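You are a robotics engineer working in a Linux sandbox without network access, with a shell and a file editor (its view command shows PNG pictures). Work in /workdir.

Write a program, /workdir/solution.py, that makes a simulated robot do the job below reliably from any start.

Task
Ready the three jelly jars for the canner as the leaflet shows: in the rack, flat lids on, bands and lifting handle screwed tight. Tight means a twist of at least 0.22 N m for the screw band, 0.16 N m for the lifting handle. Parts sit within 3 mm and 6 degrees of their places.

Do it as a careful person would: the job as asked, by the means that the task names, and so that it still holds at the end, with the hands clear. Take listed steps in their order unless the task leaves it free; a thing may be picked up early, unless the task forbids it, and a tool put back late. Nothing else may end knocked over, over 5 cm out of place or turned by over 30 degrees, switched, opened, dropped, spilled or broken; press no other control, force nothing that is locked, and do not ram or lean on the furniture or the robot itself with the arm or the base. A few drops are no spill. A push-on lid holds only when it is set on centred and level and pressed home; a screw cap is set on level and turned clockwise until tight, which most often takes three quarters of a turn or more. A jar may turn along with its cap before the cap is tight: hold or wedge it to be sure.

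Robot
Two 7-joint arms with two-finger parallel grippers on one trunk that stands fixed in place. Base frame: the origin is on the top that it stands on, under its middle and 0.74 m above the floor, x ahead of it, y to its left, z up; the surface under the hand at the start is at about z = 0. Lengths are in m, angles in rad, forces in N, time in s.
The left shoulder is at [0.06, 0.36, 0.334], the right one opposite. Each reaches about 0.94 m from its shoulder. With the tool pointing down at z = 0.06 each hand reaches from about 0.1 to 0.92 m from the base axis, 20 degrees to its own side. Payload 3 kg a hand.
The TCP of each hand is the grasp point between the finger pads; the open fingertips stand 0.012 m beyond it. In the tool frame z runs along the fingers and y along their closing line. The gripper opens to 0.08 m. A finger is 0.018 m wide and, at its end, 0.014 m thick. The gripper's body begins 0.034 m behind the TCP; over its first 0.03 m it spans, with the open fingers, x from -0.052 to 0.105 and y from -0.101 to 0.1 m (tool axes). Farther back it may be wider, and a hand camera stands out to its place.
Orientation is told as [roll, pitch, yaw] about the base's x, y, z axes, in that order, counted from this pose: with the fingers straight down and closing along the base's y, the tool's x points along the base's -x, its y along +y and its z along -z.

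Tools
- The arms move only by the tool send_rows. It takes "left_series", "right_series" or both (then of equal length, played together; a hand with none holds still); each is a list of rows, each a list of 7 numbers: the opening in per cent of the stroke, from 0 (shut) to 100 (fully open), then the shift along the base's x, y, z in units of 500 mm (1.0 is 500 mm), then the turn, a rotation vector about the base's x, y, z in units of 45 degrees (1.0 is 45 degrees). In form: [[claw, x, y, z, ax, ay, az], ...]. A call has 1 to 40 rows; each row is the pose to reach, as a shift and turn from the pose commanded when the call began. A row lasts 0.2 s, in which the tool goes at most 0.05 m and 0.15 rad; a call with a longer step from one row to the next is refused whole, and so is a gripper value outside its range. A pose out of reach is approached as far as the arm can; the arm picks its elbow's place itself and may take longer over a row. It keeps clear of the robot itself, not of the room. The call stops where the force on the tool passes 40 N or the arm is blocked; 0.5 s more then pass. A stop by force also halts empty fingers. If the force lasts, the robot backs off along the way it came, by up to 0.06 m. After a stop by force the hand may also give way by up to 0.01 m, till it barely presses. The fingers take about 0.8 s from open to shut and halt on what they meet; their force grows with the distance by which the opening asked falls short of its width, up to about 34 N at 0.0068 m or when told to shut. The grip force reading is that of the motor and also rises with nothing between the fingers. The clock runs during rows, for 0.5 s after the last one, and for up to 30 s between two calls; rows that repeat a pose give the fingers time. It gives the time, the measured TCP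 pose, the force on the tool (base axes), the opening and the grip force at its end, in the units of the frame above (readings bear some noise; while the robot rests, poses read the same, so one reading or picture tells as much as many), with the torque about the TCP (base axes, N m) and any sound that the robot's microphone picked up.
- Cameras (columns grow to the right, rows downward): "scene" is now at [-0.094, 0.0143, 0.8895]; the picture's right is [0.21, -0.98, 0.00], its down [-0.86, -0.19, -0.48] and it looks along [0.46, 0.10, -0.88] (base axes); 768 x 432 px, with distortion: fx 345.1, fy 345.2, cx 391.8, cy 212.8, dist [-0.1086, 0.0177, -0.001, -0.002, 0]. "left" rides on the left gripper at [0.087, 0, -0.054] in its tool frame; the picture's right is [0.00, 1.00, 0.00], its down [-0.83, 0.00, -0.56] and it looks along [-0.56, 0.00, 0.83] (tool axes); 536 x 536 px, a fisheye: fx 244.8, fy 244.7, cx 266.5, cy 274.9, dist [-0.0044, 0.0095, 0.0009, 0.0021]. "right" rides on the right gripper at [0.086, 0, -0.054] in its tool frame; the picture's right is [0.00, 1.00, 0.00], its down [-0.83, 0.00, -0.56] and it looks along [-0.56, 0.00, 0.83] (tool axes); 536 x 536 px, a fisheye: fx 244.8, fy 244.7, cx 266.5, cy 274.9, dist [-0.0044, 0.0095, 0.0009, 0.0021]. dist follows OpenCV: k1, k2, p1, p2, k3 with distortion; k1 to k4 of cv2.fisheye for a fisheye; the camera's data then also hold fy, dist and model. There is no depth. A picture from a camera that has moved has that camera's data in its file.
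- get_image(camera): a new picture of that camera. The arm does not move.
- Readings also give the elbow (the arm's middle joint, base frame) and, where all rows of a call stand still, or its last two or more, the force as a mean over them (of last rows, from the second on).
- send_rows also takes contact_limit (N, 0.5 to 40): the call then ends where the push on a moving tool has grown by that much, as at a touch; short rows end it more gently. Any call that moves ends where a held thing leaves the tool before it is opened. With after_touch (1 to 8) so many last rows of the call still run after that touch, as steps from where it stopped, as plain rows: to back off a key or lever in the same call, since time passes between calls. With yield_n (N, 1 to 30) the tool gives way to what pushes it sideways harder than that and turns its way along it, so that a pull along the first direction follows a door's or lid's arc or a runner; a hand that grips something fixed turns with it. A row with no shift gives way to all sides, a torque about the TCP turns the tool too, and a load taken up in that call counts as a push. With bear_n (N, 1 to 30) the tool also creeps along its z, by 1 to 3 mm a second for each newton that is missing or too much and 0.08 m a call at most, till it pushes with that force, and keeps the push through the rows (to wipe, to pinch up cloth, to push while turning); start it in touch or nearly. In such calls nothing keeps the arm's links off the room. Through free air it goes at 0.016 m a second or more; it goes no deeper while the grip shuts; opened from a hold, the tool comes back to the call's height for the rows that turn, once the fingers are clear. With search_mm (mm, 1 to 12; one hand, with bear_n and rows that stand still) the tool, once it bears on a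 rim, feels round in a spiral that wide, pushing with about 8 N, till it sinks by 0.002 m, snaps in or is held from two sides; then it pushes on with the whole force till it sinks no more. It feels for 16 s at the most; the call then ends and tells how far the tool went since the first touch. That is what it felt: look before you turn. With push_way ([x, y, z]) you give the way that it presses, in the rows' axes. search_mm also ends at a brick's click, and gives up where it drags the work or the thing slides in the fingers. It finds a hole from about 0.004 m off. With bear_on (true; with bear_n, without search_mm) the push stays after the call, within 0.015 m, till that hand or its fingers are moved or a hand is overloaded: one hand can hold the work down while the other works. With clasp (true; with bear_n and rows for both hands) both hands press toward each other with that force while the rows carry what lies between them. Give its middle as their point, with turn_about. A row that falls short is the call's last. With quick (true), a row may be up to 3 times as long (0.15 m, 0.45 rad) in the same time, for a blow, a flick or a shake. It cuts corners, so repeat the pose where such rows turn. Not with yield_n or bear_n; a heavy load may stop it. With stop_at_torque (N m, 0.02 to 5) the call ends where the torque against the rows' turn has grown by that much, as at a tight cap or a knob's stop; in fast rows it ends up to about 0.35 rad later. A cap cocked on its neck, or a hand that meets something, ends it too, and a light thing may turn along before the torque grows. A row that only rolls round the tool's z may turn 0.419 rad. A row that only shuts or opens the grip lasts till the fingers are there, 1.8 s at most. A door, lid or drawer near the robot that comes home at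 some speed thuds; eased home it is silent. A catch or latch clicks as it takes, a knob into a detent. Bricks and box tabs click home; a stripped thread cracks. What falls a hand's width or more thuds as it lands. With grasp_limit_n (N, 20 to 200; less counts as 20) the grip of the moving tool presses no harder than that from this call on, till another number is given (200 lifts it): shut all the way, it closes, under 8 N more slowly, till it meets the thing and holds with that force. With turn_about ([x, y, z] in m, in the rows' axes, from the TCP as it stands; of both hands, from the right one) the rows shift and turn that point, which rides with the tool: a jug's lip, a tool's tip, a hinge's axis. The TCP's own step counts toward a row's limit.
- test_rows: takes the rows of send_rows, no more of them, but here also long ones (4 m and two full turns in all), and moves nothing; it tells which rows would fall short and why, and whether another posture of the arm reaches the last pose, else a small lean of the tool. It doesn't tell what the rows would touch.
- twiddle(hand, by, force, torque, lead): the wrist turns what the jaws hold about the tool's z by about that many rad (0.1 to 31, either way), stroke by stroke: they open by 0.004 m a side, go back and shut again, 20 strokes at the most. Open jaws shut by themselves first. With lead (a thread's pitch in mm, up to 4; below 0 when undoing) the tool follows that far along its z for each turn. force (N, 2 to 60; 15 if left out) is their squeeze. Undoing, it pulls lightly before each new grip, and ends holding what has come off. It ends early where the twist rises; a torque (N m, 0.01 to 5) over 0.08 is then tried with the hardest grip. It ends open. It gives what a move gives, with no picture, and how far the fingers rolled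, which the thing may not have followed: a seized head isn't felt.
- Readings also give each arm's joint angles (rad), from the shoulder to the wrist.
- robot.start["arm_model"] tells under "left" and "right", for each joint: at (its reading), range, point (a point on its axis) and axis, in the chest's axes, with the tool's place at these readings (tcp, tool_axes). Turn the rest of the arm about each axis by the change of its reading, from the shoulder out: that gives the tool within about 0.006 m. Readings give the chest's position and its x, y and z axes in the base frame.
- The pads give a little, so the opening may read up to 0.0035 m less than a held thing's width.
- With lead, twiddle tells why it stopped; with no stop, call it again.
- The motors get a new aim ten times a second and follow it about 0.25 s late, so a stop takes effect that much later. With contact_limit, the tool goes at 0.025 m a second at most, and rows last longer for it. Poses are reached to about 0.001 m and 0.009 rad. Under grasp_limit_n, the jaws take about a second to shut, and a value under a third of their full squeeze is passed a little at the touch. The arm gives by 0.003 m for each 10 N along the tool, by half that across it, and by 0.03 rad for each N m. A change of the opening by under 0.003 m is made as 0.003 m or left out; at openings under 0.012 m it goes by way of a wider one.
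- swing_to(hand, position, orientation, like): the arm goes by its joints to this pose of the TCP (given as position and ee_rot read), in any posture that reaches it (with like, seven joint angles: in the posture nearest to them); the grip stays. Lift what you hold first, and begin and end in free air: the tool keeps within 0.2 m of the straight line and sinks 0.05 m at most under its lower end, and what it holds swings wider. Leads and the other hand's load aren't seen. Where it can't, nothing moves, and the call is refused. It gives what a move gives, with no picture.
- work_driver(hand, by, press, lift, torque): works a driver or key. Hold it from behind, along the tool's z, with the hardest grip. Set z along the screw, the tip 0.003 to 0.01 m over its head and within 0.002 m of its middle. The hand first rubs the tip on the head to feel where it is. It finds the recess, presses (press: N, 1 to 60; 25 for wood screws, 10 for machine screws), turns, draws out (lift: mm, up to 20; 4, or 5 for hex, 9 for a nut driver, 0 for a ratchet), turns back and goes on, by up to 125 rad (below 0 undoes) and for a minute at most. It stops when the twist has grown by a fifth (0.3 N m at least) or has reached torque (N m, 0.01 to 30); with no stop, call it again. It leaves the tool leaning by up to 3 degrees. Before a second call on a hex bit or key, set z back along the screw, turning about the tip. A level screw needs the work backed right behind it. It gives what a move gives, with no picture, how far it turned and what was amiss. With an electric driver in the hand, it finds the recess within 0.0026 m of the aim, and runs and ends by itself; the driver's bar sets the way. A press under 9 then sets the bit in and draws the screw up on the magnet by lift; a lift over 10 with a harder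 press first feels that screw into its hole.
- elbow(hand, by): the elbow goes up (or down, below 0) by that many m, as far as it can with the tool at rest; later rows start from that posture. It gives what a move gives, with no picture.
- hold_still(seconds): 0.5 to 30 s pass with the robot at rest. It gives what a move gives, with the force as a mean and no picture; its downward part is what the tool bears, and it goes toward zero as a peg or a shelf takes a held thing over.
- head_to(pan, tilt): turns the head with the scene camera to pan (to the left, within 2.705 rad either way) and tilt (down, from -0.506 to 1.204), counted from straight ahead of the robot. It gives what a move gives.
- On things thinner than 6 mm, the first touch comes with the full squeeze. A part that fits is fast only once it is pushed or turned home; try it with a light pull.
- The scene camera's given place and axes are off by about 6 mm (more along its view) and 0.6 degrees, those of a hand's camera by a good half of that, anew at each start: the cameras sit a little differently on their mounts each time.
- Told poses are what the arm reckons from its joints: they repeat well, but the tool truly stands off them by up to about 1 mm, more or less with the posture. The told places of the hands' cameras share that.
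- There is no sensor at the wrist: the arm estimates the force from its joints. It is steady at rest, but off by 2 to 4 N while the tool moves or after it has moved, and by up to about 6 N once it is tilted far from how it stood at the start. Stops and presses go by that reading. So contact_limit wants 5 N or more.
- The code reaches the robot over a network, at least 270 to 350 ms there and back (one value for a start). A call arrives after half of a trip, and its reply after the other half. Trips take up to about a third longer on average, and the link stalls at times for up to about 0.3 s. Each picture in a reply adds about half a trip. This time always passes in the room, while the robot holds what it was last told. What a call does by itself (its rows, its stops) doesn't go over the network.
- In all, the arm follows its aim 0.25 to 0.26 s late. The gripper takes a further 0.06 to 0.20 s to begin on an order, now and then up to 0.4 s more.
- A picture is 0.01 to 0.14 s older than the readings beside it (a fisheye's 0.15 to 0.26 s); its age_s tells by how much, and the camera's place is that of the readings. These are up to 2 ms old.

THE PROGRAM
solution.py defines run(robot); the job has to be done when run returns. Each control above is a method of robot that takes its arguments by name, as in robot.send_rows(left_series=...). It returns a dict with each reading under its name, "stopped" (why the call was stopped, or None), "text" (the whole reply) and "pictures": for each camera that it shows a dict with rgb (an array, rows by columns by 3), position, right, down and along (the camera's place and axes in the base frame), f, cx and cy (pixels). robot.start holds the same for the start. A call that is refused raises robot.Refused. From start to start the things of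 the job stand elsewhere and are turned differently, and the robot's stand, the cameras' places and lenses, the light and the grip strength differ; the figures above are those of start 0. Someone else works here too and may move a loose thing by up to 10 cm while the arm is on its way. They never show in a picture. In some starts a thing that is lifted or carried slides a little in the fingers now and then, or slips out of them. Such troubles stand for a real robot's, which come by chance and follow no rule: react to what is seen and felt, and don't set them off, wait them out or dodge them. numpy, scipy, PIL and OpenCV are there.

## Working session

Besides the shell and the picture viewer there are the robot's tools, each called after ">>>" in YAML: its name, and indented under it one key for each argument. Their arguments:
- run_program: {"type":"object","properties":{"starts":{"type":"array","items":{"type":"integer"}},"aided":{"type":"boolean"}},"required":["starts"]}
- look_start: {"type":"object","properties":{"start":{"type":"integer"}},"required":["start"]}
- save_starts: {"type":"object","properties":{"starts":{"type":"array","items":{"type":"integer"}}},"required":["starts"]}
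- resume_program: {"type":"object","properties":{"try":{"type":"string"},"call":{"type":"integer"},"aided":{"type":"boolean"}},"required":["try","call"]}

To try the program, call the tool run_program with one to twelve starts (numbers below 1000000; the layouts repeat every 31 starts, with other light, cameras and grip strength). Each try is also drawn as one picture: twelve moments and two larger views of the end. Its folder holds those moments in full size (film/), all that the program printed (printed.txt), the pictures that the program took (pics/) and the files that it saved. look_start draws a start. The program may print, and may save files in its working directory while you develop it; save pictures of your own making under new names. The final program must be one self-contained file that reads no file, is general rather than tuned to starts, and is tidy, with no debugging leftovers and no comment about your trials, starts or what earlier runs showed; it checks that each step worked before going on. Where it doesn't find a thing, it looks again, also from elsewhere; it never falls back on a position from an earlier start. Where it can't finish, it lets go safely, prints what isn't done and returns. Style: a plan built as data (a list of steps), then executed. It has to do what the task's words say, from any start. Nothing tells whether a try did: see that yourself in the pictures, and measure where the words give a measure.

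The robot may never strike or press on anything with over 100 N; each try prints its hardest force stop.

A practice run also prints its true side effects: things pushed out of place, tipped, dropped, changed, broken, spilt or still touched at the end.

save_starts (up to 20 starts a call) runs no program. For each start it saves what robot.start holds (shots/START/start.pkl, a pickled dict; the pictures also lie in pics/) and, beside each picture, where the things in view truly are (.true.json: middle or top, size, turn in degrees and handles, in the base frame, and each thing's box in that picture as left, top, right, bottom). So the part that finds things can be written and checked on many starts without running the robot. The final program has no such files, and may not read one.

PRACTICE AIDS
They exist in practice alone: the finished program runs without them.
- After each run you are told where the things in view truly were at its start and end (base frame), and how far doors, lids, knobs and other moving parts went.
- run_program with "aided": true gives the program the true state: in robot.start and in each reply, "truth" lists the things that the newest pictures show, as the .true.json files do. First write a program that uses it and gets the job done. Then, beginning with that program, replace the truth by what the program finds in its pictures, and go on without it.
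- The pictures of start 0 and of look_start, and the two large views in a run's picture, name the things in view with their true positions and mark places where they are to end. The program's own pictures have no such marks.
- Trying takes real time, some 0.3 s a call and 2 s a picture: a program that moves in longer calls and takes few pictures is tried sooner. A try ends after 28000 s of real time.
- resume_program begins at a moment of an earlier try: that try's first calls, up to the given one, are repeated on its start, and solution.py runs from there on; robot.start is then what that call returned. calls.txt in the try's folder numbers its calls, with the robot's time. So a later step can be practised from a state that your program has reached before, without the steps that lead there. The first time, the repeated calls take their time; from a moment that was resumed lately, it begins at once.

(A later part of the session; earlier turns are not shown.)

```bash
cd /workdir; head -c 29000 dev/src/60_job*
```

```text
# --------------------------------------------------------------------------- the work

def way_to_grasp(goals):
    """The tool's way to a grasp and up with the thing; the camera looks from the second pose."""
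    above = lifted(backed(goals, 0.07), hand_points(STROKE)[0])
    return [above, backed(goals, 0.07), backed(goals, 0.04), backed(goals, 0.02), goals,
            shifted(goals, 0.03 * Z), shifted(goals, 0.08 * Z)]


def way_to_release(points):
    """The tool's way down with a load and off again; the camera looks from the first pose."""
    return lambda goals: [lifted(shifted(goals, 0.06 * Z), points), shifted(goals, 0.03 * Z), goals,
                          backed(goals, 0.04), shifted(backed(goals, 0.04), 0.03 * Z)]


def way_to_drag(shift):
    """The tool's way down onto a thing, along with it and up again."""
    return lambda goals: [lifted(shifted(goals, 0.05 * Z), hand_points(0.0)[0]), shifted(goals, 0.02 * Z), goals,
                          shifted(goals, shift / 2.0), shifted(goals, shift), shifted(goals, shift + 0.06 * Z)]


class Job:
    """The skills that the plan's steps use."""

    def __init__(self, robot):
        self.robot = robot
        self.failures = (Trouble, robot.Refused, ValueError, IndexError, cv2.error)
        self.world = World(View(robot.start["pictures"]["scene"]))
        self.hands = left, right = Hand(robot, "left", self.world), Hand(robot, "right", self.world)
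        left.other, right.other = right, left
        self.hand = left
        self.overviews = []
        self.chance, self.variety = np.random.default_rng(0), 0.0

    def use(self, hand):
        hand.other.park()
        self.hand = hand
        return hand

    def vary(self, costs):
        """After a failure, other choices get their turn."""
        return costs + self.variety * self.chance.random(np.shape(costs))

    # ---- looking round

    def calibrate(self, hand):
        """Finds how the hand's camera sits on its mount, by the holes of the empty rack."""
        out, views = np.sign(hand.chain.shoulder[1]), []
        middle = spot_rack([View(self.robot.get_image(camera="scene")["pictures"]["scene"])])[0]
        for heading, distance, lean, aside in ((-1.8, 0.25, 0.26, 0.0), (-0.6, 0.34, 0.5, 0.07), (0.0, 0.27, 0.0, 0.0),
                                               (1.1, 0.25, 0.26, 0.0)):
            views += hand.look_from(middle + aside * out * Y, distance, self.vary(heading) * out, lean, 0.4)
        found = calibrate(views, hand.mount, middle)
        if found is None:
            raise Trouble(f"the {hand.side} camera does not see the rack's holes")
        hand.mount, self.world.rack = found
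        hand.felt, hand.calibrated = np.median([view.felt for view in views], 0), True

    def overview(self, middle, distance):
        """Pictures of a point from three sides, by the hand on whose side it lies."""
        out = 1.0 if middle[1] > 0.5 * self.world.rack[1, 3] else -1.0
        hand, turn, views = self.use(self.hands[out < 0.0]), self.vary(0.0), []
        for heading in out * (turn + np.array([0.0, -1.6, -3.1])):
            views += (hand.look_from(middle * (1.0, 1.0, 0.0), distance, heading, 0.15)
                      or hand.look_from(np.array([0.36, 0.8 * middle[1], 0.0]), 0.38, heading, 0.15))
        if len(views) < 2:
            raise Trouble("there is no place to look from")
        return views

    def survey(self):
        """Looks over the whole table."""
        world, views = self.world, {}
        for hand in self.hands:
            if not hand.calibrated:
                self.calibrate(self.use(hand))
            out = np.sign(hand.chain.shoulder[1])
            middle = np.array([0.35, world.rack[1, 3] + 0.23 * out, 0.0])
            views[hand] = middle, self.overview(middle, 0.4)
        self.overviews = [view for _, some in views.values() for view in some]
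        if world.leaflet is None:
            world.measure_table(self.overviews)
        if not world.measure_fixtures(self.overviews):
            raise Trouble("the boards or the leaflet do not show")
        for middle, some in views.values():
            world.search(some, middle, 0.31)

    def look_again(self, middle):
        """Looks closely round a point where something went otherwise than planned."""
        views = self.overview(np.array([np.clip(middle[0], 0.26, 0.48), middle[1], 0.0]), 0.3)
        if np.linalg.norm(middle - self.world.rack[:3, 3]) < 0.25:
            self.world.review_rack(views)
        self.world.search(views, middle * (1.0, 1.0, 0.0), 0.22)

    # ---- planning

    def plan_release(self, hand, kind, grip, seats, costs, without):
        """The best Move that brings a thing, held in that way, to one of the seats."""
        opening = kind.width(inverse(grip)) + 0.013
        points = np.vstack([hand_points(opening)[0], carry(grip, kind.points())])
        return hand.plan(seats @ inverse(grip), self.vary(costs), way_to_release(points), opening, without)

    def plan_placing(self, hand, thing, grip, place):
        """The best Move to a place. Over the stud, the wrist leaves the other side free for the other hand's camera."""
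        seats = frame(self.world.seat(thing.kind, place)) @ spin(Z, circle(24))
        across = (seats @ inverse(grip))[:, 1, 2] * np.sign(hand.chain.shoulder[1]) * (place == STUD)
        costs = np.where(across < 0.4, 8.0 * np.maximum(across, 0.0), np.inf)
        return self.plan_release(hand, thing.kind, grip, seats, costs, [thing] + self.world.stack(place))

    def plan_setting_down(self, hand, thing, grip):
        """The best Move that leaves a thing on bare felt, upright if it can stand."""
        kind, (spots, room) = thing.kind, self.world.free_spots(self.overviews, [thing])
        leans = np.array([side * lean for lean in kind.rests for side in (-1.0, 1.0)])
        rests = spin(Y, np.radians(leans))
        rests = shifted(rests, -kind.lowest(rests)[:, None] * Z)
        drop = np.maximum(0.003 - carry(rests @ inverse(grip), hand_points(STROKE)[0])[..., 2].min(-1), 0.0)
        rests, leans = shifted(rests, drop[:, None] * Z)[drop < 0.006], np.abs(leans[drop < 0.006]) - min(kind.rests)
        far = np.linalg.norm((spots - thing.middle)[:, :2], axis=1)
        across = np.maximum(-spots[:, 1] * np.sign(hand.chain.shoulder[1]), 0.0)
        spot_costs = 4.0 * far + 8.0 * across + 40.0 * (0.12 - room) + 10.0 * np.abs(spots[:, 0] - 0.38)
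        if not len(spots) or not len(rests):
            return None
        best = [np.argmin(np.linalg.norm(spots - spot, axis=1)) for spot in peaks(-spot_costs, spots, 20, 0.06)]
        seats = frame(spots[best])[:, None, None] @ spin(Z, circle(12))[:, None] @ rests
        costs = np.broadcast_to(spot_costs[best, None, None] + 0.1 * leans, seats.shape[:3])
        return self.plan_release(hand, kind, grip, seats.reshape(-1, 4, 4), costs.ravel(), [thing])

    def onward_cost(self, hand, thing, grip, place):
        move = self.plan_setting_down(hand, thing, grip) if place is None else self.plan_placing(hand, thing, grip, place)
        return move.cost if move else np.inf

    def plan_grasp(self, thing, place):
        """The best Move to a grasp with which the thing can go to its place or, with none given, to a free spot."""
        kind, stance = thing.kind, facing(thing.pose, np.cross(Z, thing.pose[:3, 2]))
        over = place is None and kind.handed and tilt_of(thing.pose) > 2.3
        grips, costs = kind.holds(place is None and not over)
        grips = FLIP @ grips if over else grips
        widths = np.array([kind.width(grip) for grip in grips])
        goals = (stance @ spin(Z, circle(24)))[None] @ grips[:, None]
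        tilt = np.pi - tilt_of(goals)
        costs = self.vary(costs[:, None] + 1.5 * tilt ** 2 + 3.0 * np.abs(goals[..., 2, 1]))
        costs[(tilt > 1.15) | (np.abs(goals[..., 2, 1]) > 0.5)] = np.inf
        ease = costs.copy()
        for width in np.unique(widths):
            usable = np.isfinite(costs) & (widths == width)[:, None]
            ease[usable] += self.hand.tightness(goals[usable], width + 0.011, [thing])
        found = []
        for k in np.argsort(ease.min(1))[:np.isfinite(ease.min(1)).sum()]:
            if len(found) >= 4 and ease[k].min() > ease.min() + 0.5 or len(found) >= 10:
                break
            for hand in self.hands:
                grip = inverse(grips[k])
                onward = 0.0 if over else self.onward_cost(hand, thing, grip, place)
                for room, extra in ((0.02, 0.0), (0.011, 1.5)) if np.isfinite(onward) else ():
                    move = hand.plan(goals[k], costs[k] + extra, way_to_grasp, widths[k] + room, [thing])
                    if move:
                        found.append(move._replace(cost=move.cost + onward, grip=grip))
                        log("     option", hand.side, describe(grip), "open %.3f cost %.1f + %.1f" % (move.opening, move.cost, onward))  # dev
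        return min(found, key=lambda move: move.cost, default=None)

    def plan_drag(self, thing):
        """The best Move that draws a flat thing into the open under the shut fingertips, or None."""
        kind, shifts, moves = thing.kind, ring(0.065, 0.0, 24), []
        path = shifted(thing.pose, np.linspace(0.0, shifts, 9) + 0.004 * Z)
        room = clearance(carry(path, kind.points()), self.world.solids([thing])[1:] + self.hand.column() + self.hand.other.column())
        costs = np.where(room.min(0) > min(room[0, 0], 0.0) - 0.002, self.vary(-100.0 * room.mean(0)), np.inf)
        leans = np.radians(np.arange(-40.0, 41.0, 10.0))
        tips = spin(Z, circle(24))[:, None] @ grip_of(leans, 0.0) @ frame(np.outer(np.sign(leans), 0.009 * X) - 0.012 * Z)
        for k in np.argsort(costs)[:min(np.isfinite(costs).sum(), 5)]:
            goals = shifted(tips, thing.middle + kind.touch * unit(shifts[k]) - kind.bottom * Z).reshape(-1, 4, 4)
            moves += [hand.plan(goals, costs[k] + np.tile(2.0 * np.abs(leans), 24), way_to_drag(shifts[k]), 0.0, [thing])
                      for hand in self.hands]
        return min(filter(None, moves), key=lambda move: move.cost, default=None)

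    def plan_meetings(self, hand, grips):
        """Poses of the held thing, top toward the other hand, in which that can take it; and a cost for each."""
        taker, solids = hand.other, self.world.solids()
        across = spin(Z, np.radians([-25.0, 0.0, 25.0])) @ spin(X, np.sign(hand.chain.shoulder[1]) * np.pi / 2.0)
        spots = frame(grid((0.36, 0.44), (-0.12, 0.0, 0.12), (0.21, 0.27)))
        meetings = (spots[:, None, None] @ across[:, None] @ spin(Z, circle(8) + 0.3)).reshape(-1, 4, 4)
        before = backed(meetings[:, None] @ grips, 0.09).reshape(-1, 4, 4)
        room = clearance(carry(before, hand_points(STROKE)[0]), solids)
        costs = np.full(len(before), np.inf)
        for cost, k, _ in taker.rank(before, np.where(room > 0.025, 10.0 * before[:, 2, 3], np.inf), solids):
            costs[k] = cost
        costs = costs.reshape(len(meetings), -1).min(1)
        return meetings[np.isfinite(costs)], self.vary(costs[np.isfinite(costs)])

    # ---- taking and putting

    def approach(self, move):
        """Brings the open hand to where it sees the thing before its fingers."""
        hand = self.use(move.hand)
        hand.set_fingers(move.opening)
        if not hand.travel(move.q):
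            raise Trouble(f"the {hand.side} arm has no clear way")
        if np.linalg.norm(twist(hand.pose, move.way[1])[0]) > 0.005:
            hand.glide(move.way[1])
        return hand

    def take(self, thing, move):
        """Grasps a thing and lifts it. Tells False if a closer look shows that the grasp has no room."""
        kind, before = thing.kind, thing.pose
        self.world.doubts = [thing.middle]
        hand = self.approach(move)
        self.world.refine(thing, hand.look())
        goal = facing(thing.pose, before[:3, 1]) @ inverse(before) @ move.way[4]
        if not np.isfinite(hand.tightness(goal[None], move.opening, [thing], slack=0.0005)[0]):
            hand.rise()
            return False
        hand.glide(backed(goal, 0.055))
        hand.grasp(thing, goal, move.grip)
        self.world.things.remove(thing)
        hand.rise(0.03)
        self.world.doubts = []
        return True

    def drag(self, thing):
        """Draws a flat thing out of a spot where it cannot be grasped; tells whether there was a way."""
        move = self.plan_drag(thing) if thing.kind.touch else None
        if move:
            shift = twist(move.way[2], move.way[4])[0]
            self.world.doubts = [thing.middle + shift]
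            hand = self.approach(move)
            hand.bear(9.0, 0.025)
            hand.send(np.linspace(0.0, shift, 16)[1:], bear_n=9.0, push_way=[0.0, 0.0, -1.0])
            thing.pose = shifted(thing.pose, shift)
            hand.rise(0.03)
        return move is not None

    def hand_over(self, hand):
        """Has the other hand take an upside-down thing by its top. Gives that hand."""
        thing, taker = hand.held, hand.other
        grips = spin(Z, np.radians([-90.0, 90.0])) @ grip_of(0.0, thing.kind.handed)
        hand.park()
        meetings, costs = self.plan_meetings(hand, grips)
        if not hand.go_to_best(meetings @ inverse(hand.grip), costs):
            raise Trouble(f"there is no room to turn the {thing.kind.name} over")
        hand.follow_slip(hand.look())
        thing.pose = hand.pose @ hand.grip
        goals = thing.pose @ grips
        taker.set_fingers(thing.kind.width(grips[0]) + 0.02)
        if not taker.go_to_best(backed(goals, 0.09), np.zeros(2), gap=0.005):
            raise Trouble(f"the {taker.side} arm has no clear way")
        k = np.argmax(goals[:, :3, 1] @ taker.pose[:3, 1])
        taker.line_up(backed(goals[k], 0.03), np.zeros(3))
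        taker.grasp(thing, goals[k], inverse(grips[k]))
        hand.let_go()
        hand.glide(backed(hand.pose, 0.05))
        return self.use(taker)

    def hover(self, hand, planner):
        """Carries the held thing to above its goal and sees how it sits in the fingers. Gives the Move and the view."""
        for _ in range(3):
            move = planner()
            if move and hand.travel(move.q):
                view = hand.look()
                hand.follow_slip(view)
                return move, hand.past_load(view)
        raise Trouble(f"the {hand.side} arm has no way to put the {hand.held.kind.name} down")

    def set_down(self, hand):
        """Leaves the held thing on a free spot, the right way up."""
        thing = hand.held
        if thing.kind.handed and hand.grip[2, 2] > 0.8:
            hand = self.hand_over(hand)
        for _ in range(2):
            before = hand.grip
            move = self.hover(hand, lambda: self.plan_setting_down(hand, thing, before))[0]
            if np.linalg.norm(before - hand.grip) < 0.1:
                break
        goal = shifted(move.way[2], -thing.kind.lowest(move.way[2] @ hand.grip) * Z)
        self.world.doubts.append((goal @ hand.grip)[:3, 3])
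        hand.head_for(shifted(goal, 0.012 * Z), 0.005, contact_limit=12.0)
        hand.bear(9.0, 0.012)
        thing.pose = hand.pose @ hand.grip
        hand.lift_off()
        self.world.things.append(thing)
        hand.let_go()
        hand.rise()

    def sight(self, hand):
        """Has the other hand see how the held handle hangs over the rack; tells whether it showed.
        Each picture is set right by the rack's rim, so that the camera's own errors drop out."""
        world, kind = self.world, hand.held.kind
        hiders = hand.chain.solids(hand.q) + world.standing()
        views = hand.other.look_at_other(hiders)
        hand.other.park()
        sides = [unit((view.eye - world.rack[:3, 3]) * (1.0, 1.0, 0.0)) for view in views]
        if max((np.cross(a, b)[2] for a in sides for b in sides), default=0.0) < 0.45 or not world.locate_rack(views):
            return False
        for view in views:
            rim = fit([view], RACK, world.rack, (0.004, 0.003, 0.002, 0.0015), sliding, hiders)[0]
            log("     rim", (rim - world.rack)[:2, 3] * 1000, view.eye)  # dev
            view.pose = shifted(view.pose, (world.rack - rim)[:3, 3])
        pose, score = best_fit(views, kind, hand.slips(np.linspace(-20.0, 20.0, 9)), hiders=hiders)
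        log("     sighted", describe(inverse(hand.pose) @ pose @ inverse(hand.grip) @ frame(axes=TOOL_DOWN)), "tip moved", (carry(pose, [-0.06 * Z]) - carry(hand.pose @ hand.grip, [-0.06 * Z]))[0] * 1000, "%.2f" % score)  # dev
        check("handle sighted", pose)  # dev
        if score > kind.least_fit:
            hand.grip = inverse(hand.pose) @ pose
        return score > kind.least_fit

    def aim(self, hand, place):
        """From above its place, the tool's pose that puts the held thing level onto it."""
        thing, world, found = hand.held, self.world, False
        for _ in range(4):
            view = self.hover(hand, lambda: self.plan_placing(hand, thing, hand.grip, place))[1]
            if place == STUD:
                if not self.sight(hand):
                    hand.refused.append(hand.q)
                    continue
            elif not (world.locate_place([view], place) or found):
                views = hand.look_from(world.rack[:3, 3], 0.3, 0.0, 0.15, 1.6)
                found = bool(views) and world.locate_place(views, place)
                if not found:
                    raise Trouble(f"the place for the {thing.kind.name} does not show")
                continue
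            now = hand.pose @ hand.grip
            goal = frame(world.seat(thing.kind, place)) @ inverse(along(now[:3, 3], now[:3, 2])) @ hand.pose
            shift, turn = twist(hand.pose, goal)
            if (np.linalg.norm(shift[:2]) < 0.02 and np.linalg.norm(turn) < 0.2
                    and np.isfinite(hand.tightness(goal[None], hand.width + 0.012, world.stack(place), 0.001)[0])):
                return goal
        raise Trouble(f"the {thing.kind.name} cannot be lined up with its place")

    def seat(self, hand, place):
        """Lowers the held thing into its place, feeling for it if it comes to rest too high."""
        kind = hand.held.kind
        for aside in kind.asides:
            goal = self.aim(hand, place)
            for peck in kind.pecks:
                above = shifted(goal, kind.way_in * Z + aside * np.cross(goal[:3, 1], Z) + peck)
                hand.line_up(above, carry(hand.grip, [kind.bottom * Z])[0])
                check(kind.name + " over its place", hand.pose @ hand.grip)  # dev
                hand.sink(kind.way_in)
                if kind.search and hand.pose[2, 3] > goal[2, 3] + 0.003:
                    log("     high before search", hand.pose[2, 3] - goal[2, 3])  # dev
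                    hand.bear(10.0, kind.way_in, search_mm=kind.search)
                high = hand.pose[2, 3] - goal[2, 3]
                log("     high", high)  # dev
                if kind.leeway[0] < high < kind.leeway[1]:
                    return
                hand.glide(shifted(hand.pose, (kind.way_in - high) * Z), 0.015, 0.01)
                if high < 0.0:
                    break
            hand.rise(0.04)
        raise Trouble(f"the {kind.name} does not go down into its place")

    def fetch(self, kind, place):
        """Picks up a thing of that kind. Gives the hand, or None if something had to be moved first."""
        world = self.world
        if not world.loose(kind):
            self.survey()
        blockers = world.in_the_way(kind, place)
        things = sorted(world.loose(kind), key=lambda thing: self.vary(
            tilt_of(thing.pose) + np.linalg.norm(thing.middle - world.rack[:3, 3])))
        if not things:
            raise Trouble(f"no {kind.name} shows on the table")
        choices = [(thing, goal) for goal in (place, None) for thing in things]
        for thing, goal in [(thing, goal) for thing, goal in choices if thing in blockers or not blockers] + [
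                (thing, None) for thing in blockers]:
            for _ in range(3):
                log("PLAN", kind.name, thing.middle, "tilt %.0f" % np.degrees(tilt_of(thing.pose)), goal)  # dev
                move = self.plan_grasp(thing, goal)
                if move is None:
                    break
                if self.take(thing, move):
                    if goal is not None:
                        return move.hand
                    self.set_down(move.hand)
                    return None
        if not any(map(self.drag, blockers or things)):
            world.doubts = [(blockers or things)[0].middle]
            raise Trouble(f"there is no room to grasp a {kind.name}")
        return None

    def put(self, kind, place):
        """Step: a thing of that kind goes to its place, and is seen to sit there."""
        hand = self.fetch(kind, place)
        if hand is None:
            return
        thing, self.world.doubts = hand.held, [self.world.rack[:3, 3]]
        self.world.turned[place], self.world.tight[place] = 0.0, False
        self.seat(hand, place)
        thing.pose = frame((*(hand.pose @ hand.grip)[:2, 3], kind.seat))
        self.world.things.append(thing)
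        hand.let_go()
        hand.rise(0.02)
        thing.place = place
        if not self.world.still_placed(thing, [hand.look()]):
            thing.place = None
            raise Trouble(f"the {kind.name} does not sit in its place")
        self.world.doubts = []

    # ---- screwing

    def screwing_moves(self, hand, thing):
        """Moves to a grasp from above with the wrist wound back; the elbow swings in a stroke and needs room too."""
        kind, without = thing.kind, self.world.stack(thing.place)
        goals = frame(thing.middle) @ spin(Z, circle(48)) @ kind.from_above
        opening, solids = kind.width(kind.from_above) + 0.014, hand.surroundings(without)
        if not np.isfinite(hand.tightness(goals, opening, without, 0.002)).all():
            return
        halfway = (hand.chain.low[6] + hand.chain.high[6]) / 2.0 + np.linspace(-0.06, 0.06, 13)
        for cost, k, q in hand.rank(goals, self.vary(np.zeros(len(goals))), solids, halfway)[:4]:
            back, ahead = (hand.rolled(q, goals[k], sense, solids) for sense in (-1.0, 1.0))
            stroke = np.array(back[::-1] + [q] + ahead)
            way = way_to_grasp(spin(Z, ROLL_STEP * len(back), thing.middle) @ goals[k])
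            above = hand.follow(stroke[0], way[2::-1], solids)
            if len(above) == 3 and len(stroke) > 8:
                cost += 2.0 * ROLL_STEP * (27 - len(stroke)) + 60.0 * max(0.05 - hand.arm_gap(stroke, solids).min(), 0.0)
                log("     screwing", hand.side, len(stroke), "%.1f" % cost, hand.arm_gap(stroke, solids).min(), stroke[0].round(2), stroke[-1].round(2))  # dev
                yield Move(cost, hand, way, above[-1], opening)

    def close_on(self, hand, thing):
        """Takes hold of a placed band or handle from above."""
        kind = thing.kind
        goal = facing(shifted(kind.from_above, thing.middle), hand.pose[:3, 1])
        if hand.pose[2, 3] > goal[2, 3] + 0.03:
            hand.glide(backed(goal, 0.025))
        hand.reach(goal)
        hand.shut_on(kind, kind.from_above)

    def release(self, hand, thing):
        """Eases off and opens. The rack has followed the hand."""
        world = self.world
        hand.press(0.0)
        world.move_rack(shifted(world.rack, (hand.pose[:3, 3] - thing.middle) * (1.0, 1.0, 0.0)))
        thing.pose[2, 3] = world.height(thing.kind, thing.place)
        hand.set_fingers(thing.kind.width(thing.kind.from_above) + 0.014)

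    def room_to_screw(self, hand, thing, sense, least):
        """How far the hand can turn on. It grips anew if that is too little, or if the pads have slid down."""
        slid = self.world.height(thing.kind, thing.place) + thing.kind.thread.grip - hand.pose[2, 3]
        if hand.room_to_roll(sense) < least or slid > 0.004:
            self.release(hand, thing)
            hand.roll(-sense * hand.room_to_roll(-sense), 0.4)
            self.close_on(hand, thing)
        room = hand.room_to_roll(sense)
        if room < least:
            raise Trouble(f"there is no room to turn the {thing.kind.name}")
        return room

    def run_along(self, hand, thing, by):
        """One quick stroke under a light press. Tells whether the thing went up or down as its thread should take it."""
        world, place, sense = self.world, thing.place, np.sign(by)
        room = self.room_to_screw(hand, thing, sense, min(abs(by) + 1.0, 1.4))
        hand.bear(12.0)
        height, due = hand.pose[2, 3], world.height(thing.kind, place)
        world.turned[place] += hand.roll(sense * min(room, abs(by)), 0.35, bear_n=12.0, stop_at_torque=0.35)
        check_turn(hand, world.turned[place])  # dev
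        due -= world.height(thing.kind, place)
        return due < 0.002 or height - hand.pose[2, 3] > 0.4 * due

    def bear_down_and_turn(self, hand, thing, by, **options):
        """A slow turn under a press that keeps the jar or the rack from turning along. Tells whether it was stopped."""
        for share in (1.08, 1.03, 0.98):
            self.room_to_screw(hand, thing, 1.0, by)
            force = min(thing.kind.thread.press, share * hand.squeeze)
            hand.press(force)
            if hand.push > force - 4.0:
                break
        self.world.turned[thing.place] += hand.roll(-0.03, 0.05) + hand.roll(by, 0.05, **options)
        check_turn(hand, self.world.turned[thing.place])  # dev
        return bool(hand.stopped)

    def screw_down(self, hand, thing):
        """Runs the thread down and turns on till the twist has stopped the hand twice running, then a little more.
        Gives what is amiss, if anything."""
        turned, place, thread = self.world.turned, thing.place, thing.kind.thread
        for _ in range(16):
            if turned[place] < thread.turn - 0.3:
                follows = self.run_along(hand, thing, thread.turn - 0.2 - turned[place])
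                if not follows or hand.stopped and turned[place] < thread.turn - 1.0 and all(
                        self.bear_down_and_turn(hand, thing, 0.3, stop_at_torque=0.2) for _ in range(3)):
                    self.turn_back(hand, thing)
                    return "bound before it was home"
        for _ in range(8):
            if all(self.bear_down_and_turn(hand, thing, 0.3, stop_at_torque=0.2) for _ in range(2)):
                if not self.bear_down_and_turn(hand, thing, thread.beyond + max(thread.turn - turned[place], 0.0)):
                    return None
        return "does not come tight"

    def turn_back(self, hand, thing):
        """Undoes a thread till it sits loose and level again."""
        turned, place = self.world.turned, thing.place
        for _ in range(8):
            if turned[place] > -0.5:
                self.run_along(hand, thing, -1.0 - turned[place])
        turned[place] = 0.0

    def tighten(self, kind, place):
        """Step: the band or handle is screwed tight, and is seen to sit in its place."""
        world, thing = self.world, self.world.placed(kind, place)
        world.doubts = [thing.middle]
        moves = [move for hand in self.hands for move in self.screwing_moves(hand, thing)]
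        if not moves:
            raise Trouble(f"there is no room to turn the {kind.name}")
        hand = self.approach(min(moves, key=lambda move: move.cost + 2.0 * (move.hand is not self.hand)))
        if not world.still_placed(thing, [hand.look()]):
            raise Trouble(f"the {kind.name} does not sit in its place")
        self.close_on(hand, thing)
        amiss = self.screw_down(hand, thing)
        self.release(hand, thing)
        hand.rise(0.07)
        if amiss:
            raise Trouble(f"the {kind.name} {amiss}")
        world.tight[place] = True
        if not world.still_placed(thing, [hand.look()]):
            raise Trouble(f"the {kind.name} does not show in its place")
        world.doubts = []

    # ---- carrying out the plan

    def is_done(self, step):
        thing = self.world.placed(step.kind, step.place)
        return thing is not None and (self.world.tight[step.place] or step.action is not Job.tighten)

    def clear_hands(self):
        """After a failure: an empty hand gets clear of things, and one that still holds something sets it down."""
        for hand in self.hands:
            if not hand.held and not hand.parked:
                if hand.opening == 0.0 and hand.width > 0.008:
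                    hand.set_fingers(min(hand.width + 0.014, STROKE))
                if clearance(carry(hand.pose, hand.outline()), hand.surroundings()) < 0.02:
                    hand.withdraw(backed(hand.pose, 0.04))
                hand.rise(0.01)
        for hand in self.hands:
            if hand.held:
                self.use(hand).rise(0.01)
                self.set_down(hand)

    def next_step(self, plan):
        """The first step that is not do
```

```bash
cd /workdir; tail -n 62 dev/src/60_job.py; cat dev/src/36_things.py
```

```text
        """The first step that is not done, after looking at whatever is in doubt; None if all is seen to be done."""
        world = self.world
        if world.leaflet is None:
            self.survey()
        if world.doubts or any(hand.held for hand in self.hands):
            self.clear_hands()
        while world.doubts:
            spot = world.doubts[0]
            world.doubts = [other for other in world.doubts if np.linalg.norm((other - spot)[:2]) > 0.1]
            self.look_again(spot)
        if all(map(self.is_done, plan)):
            world.review_rack(self.overview(world.rack[:3, 3], 0.3))
        return next((step for step in plan if not self.is_done(step)), None)

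    def carry_out(self, plan):
        """Works through the plan. Gives the steps that are not done."""
        for hand in self.hands:
            hand.rise(max(0.37 - hand.pose[2, 3], 0.0))
            hand.rest = hand.q
        attempts = 0
        while attempts < MOST_ATTEMPTS and max(hand.clock for hand in self.hands) < MOST_SECONDS:
            attempts += 1
            try:
                step = self.next_step(plan)
                if step is None:
                    break
                log("STEP", step.words)  # dev
                step.action(self, step.kind, step.place)
                if self.is_done(step):
                    attempts, self.variety = 0, 0.0
            except self.failures as trouble:
                print("Trying again:", trouble)
                log("TROUBLE", trouble, "" if isinstance(trouble, Trouble) else __import__("traceback").format_exc())  # dev
                self.variety = 0.4 * attempts
        for finish in (self.clear_hands, self.hand.park, self.hand.other.park):
            try:
                finish()
            except self.failures as trouble:
                print("While clearing the hands:", trouble)
        return [step for step in plan if not self.is_done(step)]


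# --------------------------------------------------------------------------- the plan

Step = namedtuple("Step", "action kind place words")

MOST_ATTEMPTS, MOST_SECONDS = 7, 2400.0
MOST_SECONDS = 1400.0  # dev
PLAN = (
    [Step(Job.put, JAR, cup, f"jar {cup + 1} into the rack") for cup in range(3)]
    + [Step(Job.put, LID, cup, f"flat lid onto jar {cup + 1}") for cup in range(3)]
    + [step for cup in range(3) for step in (Step(Job.put, BAND, cup, f"screw band onto jar {cup + 1}"),
                                             Step(Job.tighten, BAND, cup, f"screw band of jar {cup + 1} tight"))]
    + [Step(Job.put, HANDLE, STUD, "lifting handle onto the stud"),
       Step(Job.tighten, HANDLE, STUD, "lifting handle tight")]
)


def run(robot):
    robot = Spy(robot)  # dev
    undone = Job(robot).carry_out(PLAN)
    print("Not done: " + "; ".join(step.words for step in undone) if undone else "The jars are ready for the canner.")
# --------------------------------------------------------------------------- the things and how they look

def leaning(tilt, count):
    """Axes that lean by tilt degrees, all round."""
    return list(ring(np.sin(np.radians(tilt)), np.cos(np.radians(tilt)), count))


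class Area:
    """The part of the table that is searched: round a point, and not under the leaflet."""

    def __init__(self, middle, radius, leaflet, rack):
        self.middle, self.radius, self.leaflet, self.rack = middle, radius, leaflet, rack

    def holds(self, points):
        local = np.abs(carry(inverse(self.leaflet), points))
        return ((np.linalg.norm((points - self.middle)[..., :2], axis=-1) < self.radius) & (points[..., 0] > 0.09)
                & ((local[..., 0] > LEAFLET.depth) | (local[..., 1] > LEAFLET.width)))

    def clear_of_rack(self, points):
        return (np.linalg.norm((points - self.rack[:3, 3])[..., :2], axis=-1) > RACK_RADIUS) | (points[..., 2] > 0.06)

    def sheet(self, height, step):
        return sheet(self.middle - self.radius - 0.04, self.middle + self.radius + 0.04, height, step)

    def peaks(self, score, points, count, apart, least):
        return peaks(score * self.holds(points), points, count, apart, least)


def grip_of(pitch, height):
    """The tool's pose on a thing: over its axis, leaned about the closing line."""
    return frame(np.multiply.outer(height, Z)) @ spin(Y, pitch) @ frame(axes=TOOL_DOWN)


# The height of a thing's middle when it is screwed home, the height above that at which it is gripped, the press (N)
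# that keeps what is under it from turning along, the turn (rad) till it is home, and the further turn that tightens it.
Thread = namedtuple("Thread", "home grip press turn beyond")


class Kind:
    """A turned part: its frame lies in its middle, with z toward the end that belongs on top."""

    name, count = "", 3
    parts = ()                # the cylinders that make it up: radius, bottom, top
    grips = ()                # heights of the grasp point above its middle, the best first
    spare_grips = ()          # more of them, good enough to move it to a better spot
    shorts = (0.0,)           # how far the grasp point may stay short of its axis, for the fingertips' sake
    pitches = (0, 0)          # the tool's lean (degrees) against its axis with which it can be put in place
    pitch_cost = 1.5
    handed = None             # the height of the grasp point when it is taken over from the other hand
    touch = None              # how far from its middle a fingertip presses to drag it, if it is flat
    rests = ()                # leans (degrees) with which it can be let go on the table, the best first
    seat = 0.0                # height of its middle as it is put in place
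    way_in = 0.0              # how far above that it is still clear of everything
    play = 0.0                # how far off centre it may then be
    leeway = -0.007, 0.005    # how much lower or higher than planned the hand may end, as the thing may have slid in it
    search = 3.0              # how far (mm) it may feel round for its place
    asides = (0.0,) * 3       # how far aside each attempt to put it in place aims, as it may have pivoted in the hand
    pecks = np.zeros((1, 3))  # the spots that each attempt tries, one after the other
    thread = None
    least_fit = 0.5
    pivots = (0.0,)           # heights about which it may be turned over and still look much the same
    contrast = None

    @property
    def bottom(self):
        return self.parts[0][1]

    @property
    def from_above(self):
        return grip_of(0.0, self.thread.grip)

    def solids(self, pose):
        return [Solid(pose @ frame((low + high) / 2.0 * Z), (radius, (high - low) / 2.0))
                for radius, low, high in self.parts]

    def points(self):
        return np.vstack([ring(radius, height, 12) for radius, low, high in self.parts
                          for height in np.linspace(low, high, int((high - low) / 0.02) + 2)])

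    def width(self, tool):
        """What the fingers span with the tool at this pose in the thing's frame."""
        radius, low, high = min(self.parts, key=lambda part: max(part[1] - tool[2, 3], tool[2, 3] - part[2]))
        return high - low if abs(tool[2, 1]) > 0.7 else 2.0 * radius

    def holds(self, only_to_move):
        """The tool's poses on the thing in which the pads alone touch it, and a cost for each."""
        heights = np.array(self.grips + (self.spare_grips if only_to_move else ()))
        pitches = np.arange(-176, 180, 8) if only_to_move else np.arange(self.pitches[0], self.pitches[1] + 1, 4)
        pitch, choice, short = grid(np.radians(pitches), np.arange(len(heights)), self.shorts).T
        tools = backed(grip_of(pitch, heights[choice.astype(int)]), short[:, None])
        costs = 4.0 * np.minimum(np.abs(pitch), 0.2) + self.pitch_cost * pitch ** 2 + 0.7 * choice + 2e4 * short ** 2
        fingers = carry(tools, np.array([hand_points(self.width(tool) + 0.004)[0] for tool in tools]))
        clear = clearance(fingers, self.solids(frame())) > 0.0015
        clear &= carry(inverse(tools), self.points())[..., 2].min(-1) > -0.031
        return tools[clear], costs[clear]

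    def lowest(self, pose):
        return carry(pose, self.points())[..., 2].min(-1)

    def fit(self, views, poses, hiders):
        """The best pose and its score. Both ways round are tried; it is more likely upright, and not sunk into the ground."""
        def merit(pose, score):
            sunk = -clearance(carry(pose, self.points()), hiders + [TABLE])
            return score + 0.08 * pose[2, 2] - 0.3 * ramp(sunk, 0.004, 0.009)

        found = best_fit(views, self, poses, hiders=hiders)
        flipped = best_fit(views, self, [found[0] @ spin(X, np.pi, pivot * Z) for pivot in self.pivots], hiders=hiders)
        log("     jar ways", self.name, found[1], tilt_of(found[0]), flipped[1], tilt_of(flipped[0]), merit(*found), merit(*flipped))  # dev
        return max(found, flipped, key=lambda way: merit(*way))

    def settle(self, views, pose, hiders):
        """A thing that nearly stands on the table, a board or a pedestal does so exactly, if that fits as well."""
        level = min((0.0, BOARD_TOP, PEDESTAL_TOP), key=lambda top: abs(pose[2, 3] + self.bottom - top))
        standing = along((*pose[:2, 3], level - self.bottom), np.copysign(1.0, pose[2, 2]) * Z)
        tilt, off = np.degrees(angle_between(pose[:3, 2], standing[:3, 2])), abs(pose[2, 3] - standing[2, 3])
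        if tilt > 16.0 or off > 0.007:
            return pose
        standing, score = fit(views, self, standing, (0.004, 0.002, 0.0015), sliding, hiders)
        return standing if tilt < 12.0 and off < 0.005 or score > agreement(views, self, pose, hiders) - 0.06 else pose


class Jar(Kind):
    name = "jar"
    parts = ((0.027, -0.031, 0.016), (0.0225, 0.016, 0.031))
    grips, spare_grips, pitches, rests = (0.012, 0.006), (0.0,), (-16, 16), (0, 8, 15, 90)
    handed = 0.012
    seat, way_in, play, asides = 0.034, 0.03, 0.012, (0.0, 0.003, -0.003)
    least_fit, pivots = 0.45, (-0.002,)
    jelly = ((0.0, -0.0275), (0.021, -0.0275), (0.024, -0.0245), (0.024, 0.0115), (0.0204, 0.018), (0.0204, 0.0235),
             (0.0, 0.0235))
    contrast = staticmethod(step_of((0.65, -1.0, 0.3), 0.12))

    def outline(self, eye):
        """The jelly through the glass and, seen from above, its brighter top inside the mouth."""
        body = silhouette(self.jelly, eye)
        slant = np.degrees(angle_between(eye, Z))
        if slant > 60.0:
            return body
        near = circle_edge(0.0201, 0.031)[0] @ unit(eye * (1.0, 1.0, 0.0)) / 0.0201
        top = join(part_of(circle_edge(0.0204, 0.0235), near < 0.0), part_of(circle_edge(0.0201, 0.031), near > 0.35))
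        return top if slant < 18.0 else join(top, part_of(body, body[0][:, 2] < 0.012))

    def guesses(self, views, area):
        points = np.array([area.sheet(height, 0.003) for height in (0.035, 0.06)])
        score = np.array([ring_mean(seen(views, "jelly", layer), 0.0, 0.024, 0.003) for layer in points])
        return [[along(spot * (1.0, 1.0, 0.85), axis) for axis in [Z] + leaning(25, 4) + leaning(90, 8)]
                for spot in area.peaks(score, points, 5, 0.045, 0.3)]


class Lid(Kind):
    name = "lid"
    parts = ((0.0245, -0.0025, 0.0025),)
    grips, spare_grips, pitches, rests = (0.0103,), (0.005, 0.0), (-8, 8), (0, 15, 30, 45)
    handed, touch = 0.007, 0.008
    seat, way_in, play, leeway = 0.065, 0.008, 0.004, (-0.007, 0.003)

    @staticmethod
    def contrast(inner, outer):
        """Gold against anything else, or glare against something darker."""
        glare = ramp(inner[..., 1], 200.0, 245.0) * (inner - outer)[..., 1] / 50.0
        return np.maximum(step_of((0.15, 0.75, -1.6), 0.2)(inner, outer), glare)

    def outline(self, eye):
        return silhouette(((0.0, -0.0005), (0.0246, -0.0005), (0.0246, 0.002), (0.0, 0.002)), eye)

    def fit(self, views, poses, hiders):
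        """The best pose and its score. The underside is told by the dark line round its plug."""
        pose, score = best_fit(views, self, poses, hiders=hiders)
        turn_over, lines = spin(X, np.pi, 0.00075 * Z), []
        pose = pose if pose[2, 2] > 0.0 else pose @ turn_over
        spokes = np.array([carry(pose, ring(radius, 0.002, 24)) for radius in np.linspace(0.0145, 0.0225, 9)])
        for view in views:
            light, gold = view.read("light", spokes)[0], np.prod(view.read("gold", spokes), 0)
            depth = (np.minimum(light[:-4], light[4:]) - light[2:-2]).max(0)
            lines += list(depth[np.minimum(gold[0], gold[-1]) > 0.3] > 0.06)
        log("     lid ways", sum(lines), len(lines))  # dev
        return pose @ turn_over if sum(lines) > 0.33 * max(len(lines), 24) else pose, score

    def holds(self, only_to_move):
        """Where the hand has to lean over a lid that lies flat, the lower corners of the fingertips take it."""
        tools, costs = super().holds(only_to_move)
        pitch = np.radians([-32.0, -24.0, -16.0, 16.0, 24.0, 32.0])
        corners = grip_of(pitch, 0.0) @ frame(np.outer(np.sign(pitch), 0.0075 * X) - 0.0108 * Z)
        return np.vstack([tools, corners]), np.append(costs, 3.0 + 3.0 * np.abs(pitch))

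    def guesses(self, views, area):
        points = np.array([area.sheet(height, 0.003) for height in (0.005, 0.017, 0.03, 0.048, 0.067)])
        gold = [seen(views, "gold", layer) for layer in points]
        score = np.array([ring_mean(g, 0.0, 0.023, 0.003) - 2.0 * ring_mean(g, 0.028, 0.04, 0.003) for g in gold])
        return [[along(spot, axis) for axis in [Z] + leaning(25, 4)] for spot in area.peaks(score, points, 5, 0.04, 0.2)]


class Band(Kind):
    name = "band"
    parts = ((0.028, -0.0075, 0.0075),)
    grips, spare_grips, pitches, rests = (0.006, 0.009), (0.0,), (-8, 8), (0, 15, 30, 45, 90)
    handed, touch = 0.006, 0.018
    seat, way_in, play, leeway, asides = 0.068, 0.015, 0.008, (-0.007, 0.004), (0.0, 0.002, -0.002)
    thread = Thread(home=0.062, grip=0.008, press=30.0, turn=7.9, beyond=0.45)
    least_fit, pivots = 0.55, (0.0, 0.0068, -0.0068)
    contrast = staticmethod(step_of((-0.3, 0.0, 1.0), 0.15))

    def outline(self, eye):
        """The flange's two edges or, from below, the skirt's end and as much of the flange's hole as shows."""
        hole = circle_edge(0.0183, 0.0068, -1.0, 36)
        if eye[2] > 0.0:
            return join(circle_edge(0.0274, 0.0068), hole)
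        at_end = hole[0] + (eye - hole[0]) * 0.014 / (0.0068 - eye[2])
        return join(circle_edge(0.028, -0.0075), part_of(hole, np.hypot(*at_end[:, :2].T) < 0.025))

    def guesses(self, views, area):
        points = np.array([area.sheet(height, 0.002) for height in (0.015, 0.027, 0.042, 0.058, 0.075)])
        grey = [seen(views, "grey", layer) for layer in points]
        score = np.array([ring_mean(g, 0.018, 0.027, 0.002) - 0.5 * ring_mean(g, 0.0, 0.012, 0.002)
                          - ring_mean(g, 0.033, 0.04, 0.002) for g in grey])
        return [[along(spot - 0.007 * axis, axis) for axis in [Z] + leaning(20, 6)]
                for spot in area.peaks(score, points, 6, 0.035, 0.15)]


class BandOnJar(Band):
    """Over the rack, a band's rim differs from what is behind it in little more than brightness."""

    least_fit = 0.65

    @staticmethod
    def contrast(inner, outer):
        return np.maximum(Band.contrast(inner, outer), 0.7 * any_step(inner, outer))


class Handle(Kind):
    name, count = "handle", 1
    parts = ((0.0065, -0.06, 0.038), (0.017, 0.038, 0.06))
    grips, spare_grips, pitches, rests = (0.049,), (0.02, 0.0, -0.02, -0.04, -0.052), (-88, 8), (85,)
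    shorts, pitch_cost = (0.0, 0.005, 0.008), 5.0
    seat, way_in, play, leeway = 0.076, 0.016, 0.01, (-0.0026, 0.005)
    search, pecks = 0.0, np.vstack([np.zeros(3), ring(0.0026, 0.0, 6)])
    thread = Thread(home=0.072, grip=0.05, press=18.0, turn=25.05, beyond=0.15)
    least_fit = 0.45
    shape = ((0.0, -0.06), (0.006, -0.06), (0.006, 0.038), (0.013, 0.0381), (0.0165, 0.042), (0.0165, 0.056),
             (0.013, 0.06), (0.0, 0.06))
    contrast = staticmethod(any_step)

    def outline(self, eye):
        return silhouette(self.shape, eye)

    def holds(self, only_to_move):
        """To draw it out of a corner, the fingertips may also span the knob's length, just above the tube."""
        tools, costs = super().holds(only_to_move)
        if not only_to_move:
            return tools, costs
        ends = backed(grip_of(np.pi / 2.0, self.grips[0]), 0.0205) @ spin(Z, np.radians([-90.0, 90.0]))
        return np.vstack([tools, ends]), np.append(costs, (9.0, 9.0))

    def likeness(self, views, poses):
        """How much the colours at each pose are those of a dark knob on a lighter metal tube."""
        knob = carry(poses, np.vstack([ring(0.009, height, 8) for height in (0.044, 0.049, 0.054)]))
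        tube = carry(poses, np.linspace(-0.055, 0.03, 10)[:, None] * Z)
        darker = seen(views, "light", tube).mean(-1) - seen(views, "light", knob).mean(-1)
        metal = 1.0 - seen(views, "felt", tube).mean(-1)
        return ramp(seen(views, "dark", knob).mean(-1), 0.4, 0.85) * ramp(metal, 0.2, 0.7) * ramp(darker, -0.1, 0.3)

    def guesses(self, views, area):
        found = []
        for height, axes in ((0.024, leaning(81, 90)), (0.088, leaning(85, 90)), (0.121, [Z])):
            points = area.sheet(height, 0.003)
            dark = seen(views, "dark", points)
            knobs = ring_mean(dark, 0.0, 0.013, 0.003) - 0.5 * ring_mean(dark, 0.024, 0.034, 0.003)
            for knob in area.peaks(knobs * area.clear_of_rack(points), points, 6 if height < 0.05 else 2, 0.025, 0.35):
                poses = np.array([along(knob - 0.049 * axis, axis) for axis in axes])
                tubes = [seen(views, "plain", carry(poses, np.linspace(-0.055, 0.03, 10)[:, None] * Z)
                              + aside * np.cross(Z, axes)[:, None]).mean(-1) for aside in (0.0, -0.014, 0.014)]
                score = self.likeness(views, poses) * (0.3 + tubes[0] - 0.4 * (tubes[1] + tubes[2]))
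                if score.max() > 0.05:
                    found.append([shifted(poses[np.argmax(score)], rise * Z) for rise in (0.0, -0.006, 0.006)])
        return found

    def fit(self, views, poses, hiders):
        pose, score = best_fit(views, self, poses, hiders=hiders)
        return pose, score * self.likeness(views, pose)


JAR, LID, BAND, HANDLE = KINDS = Jar(), Lid(), Band(), Handle()
LOOK_IN_PLACE = {JAR: JAR, LID: LID, BAND: BandOnJar(), HANDLE: HANDLE}
```

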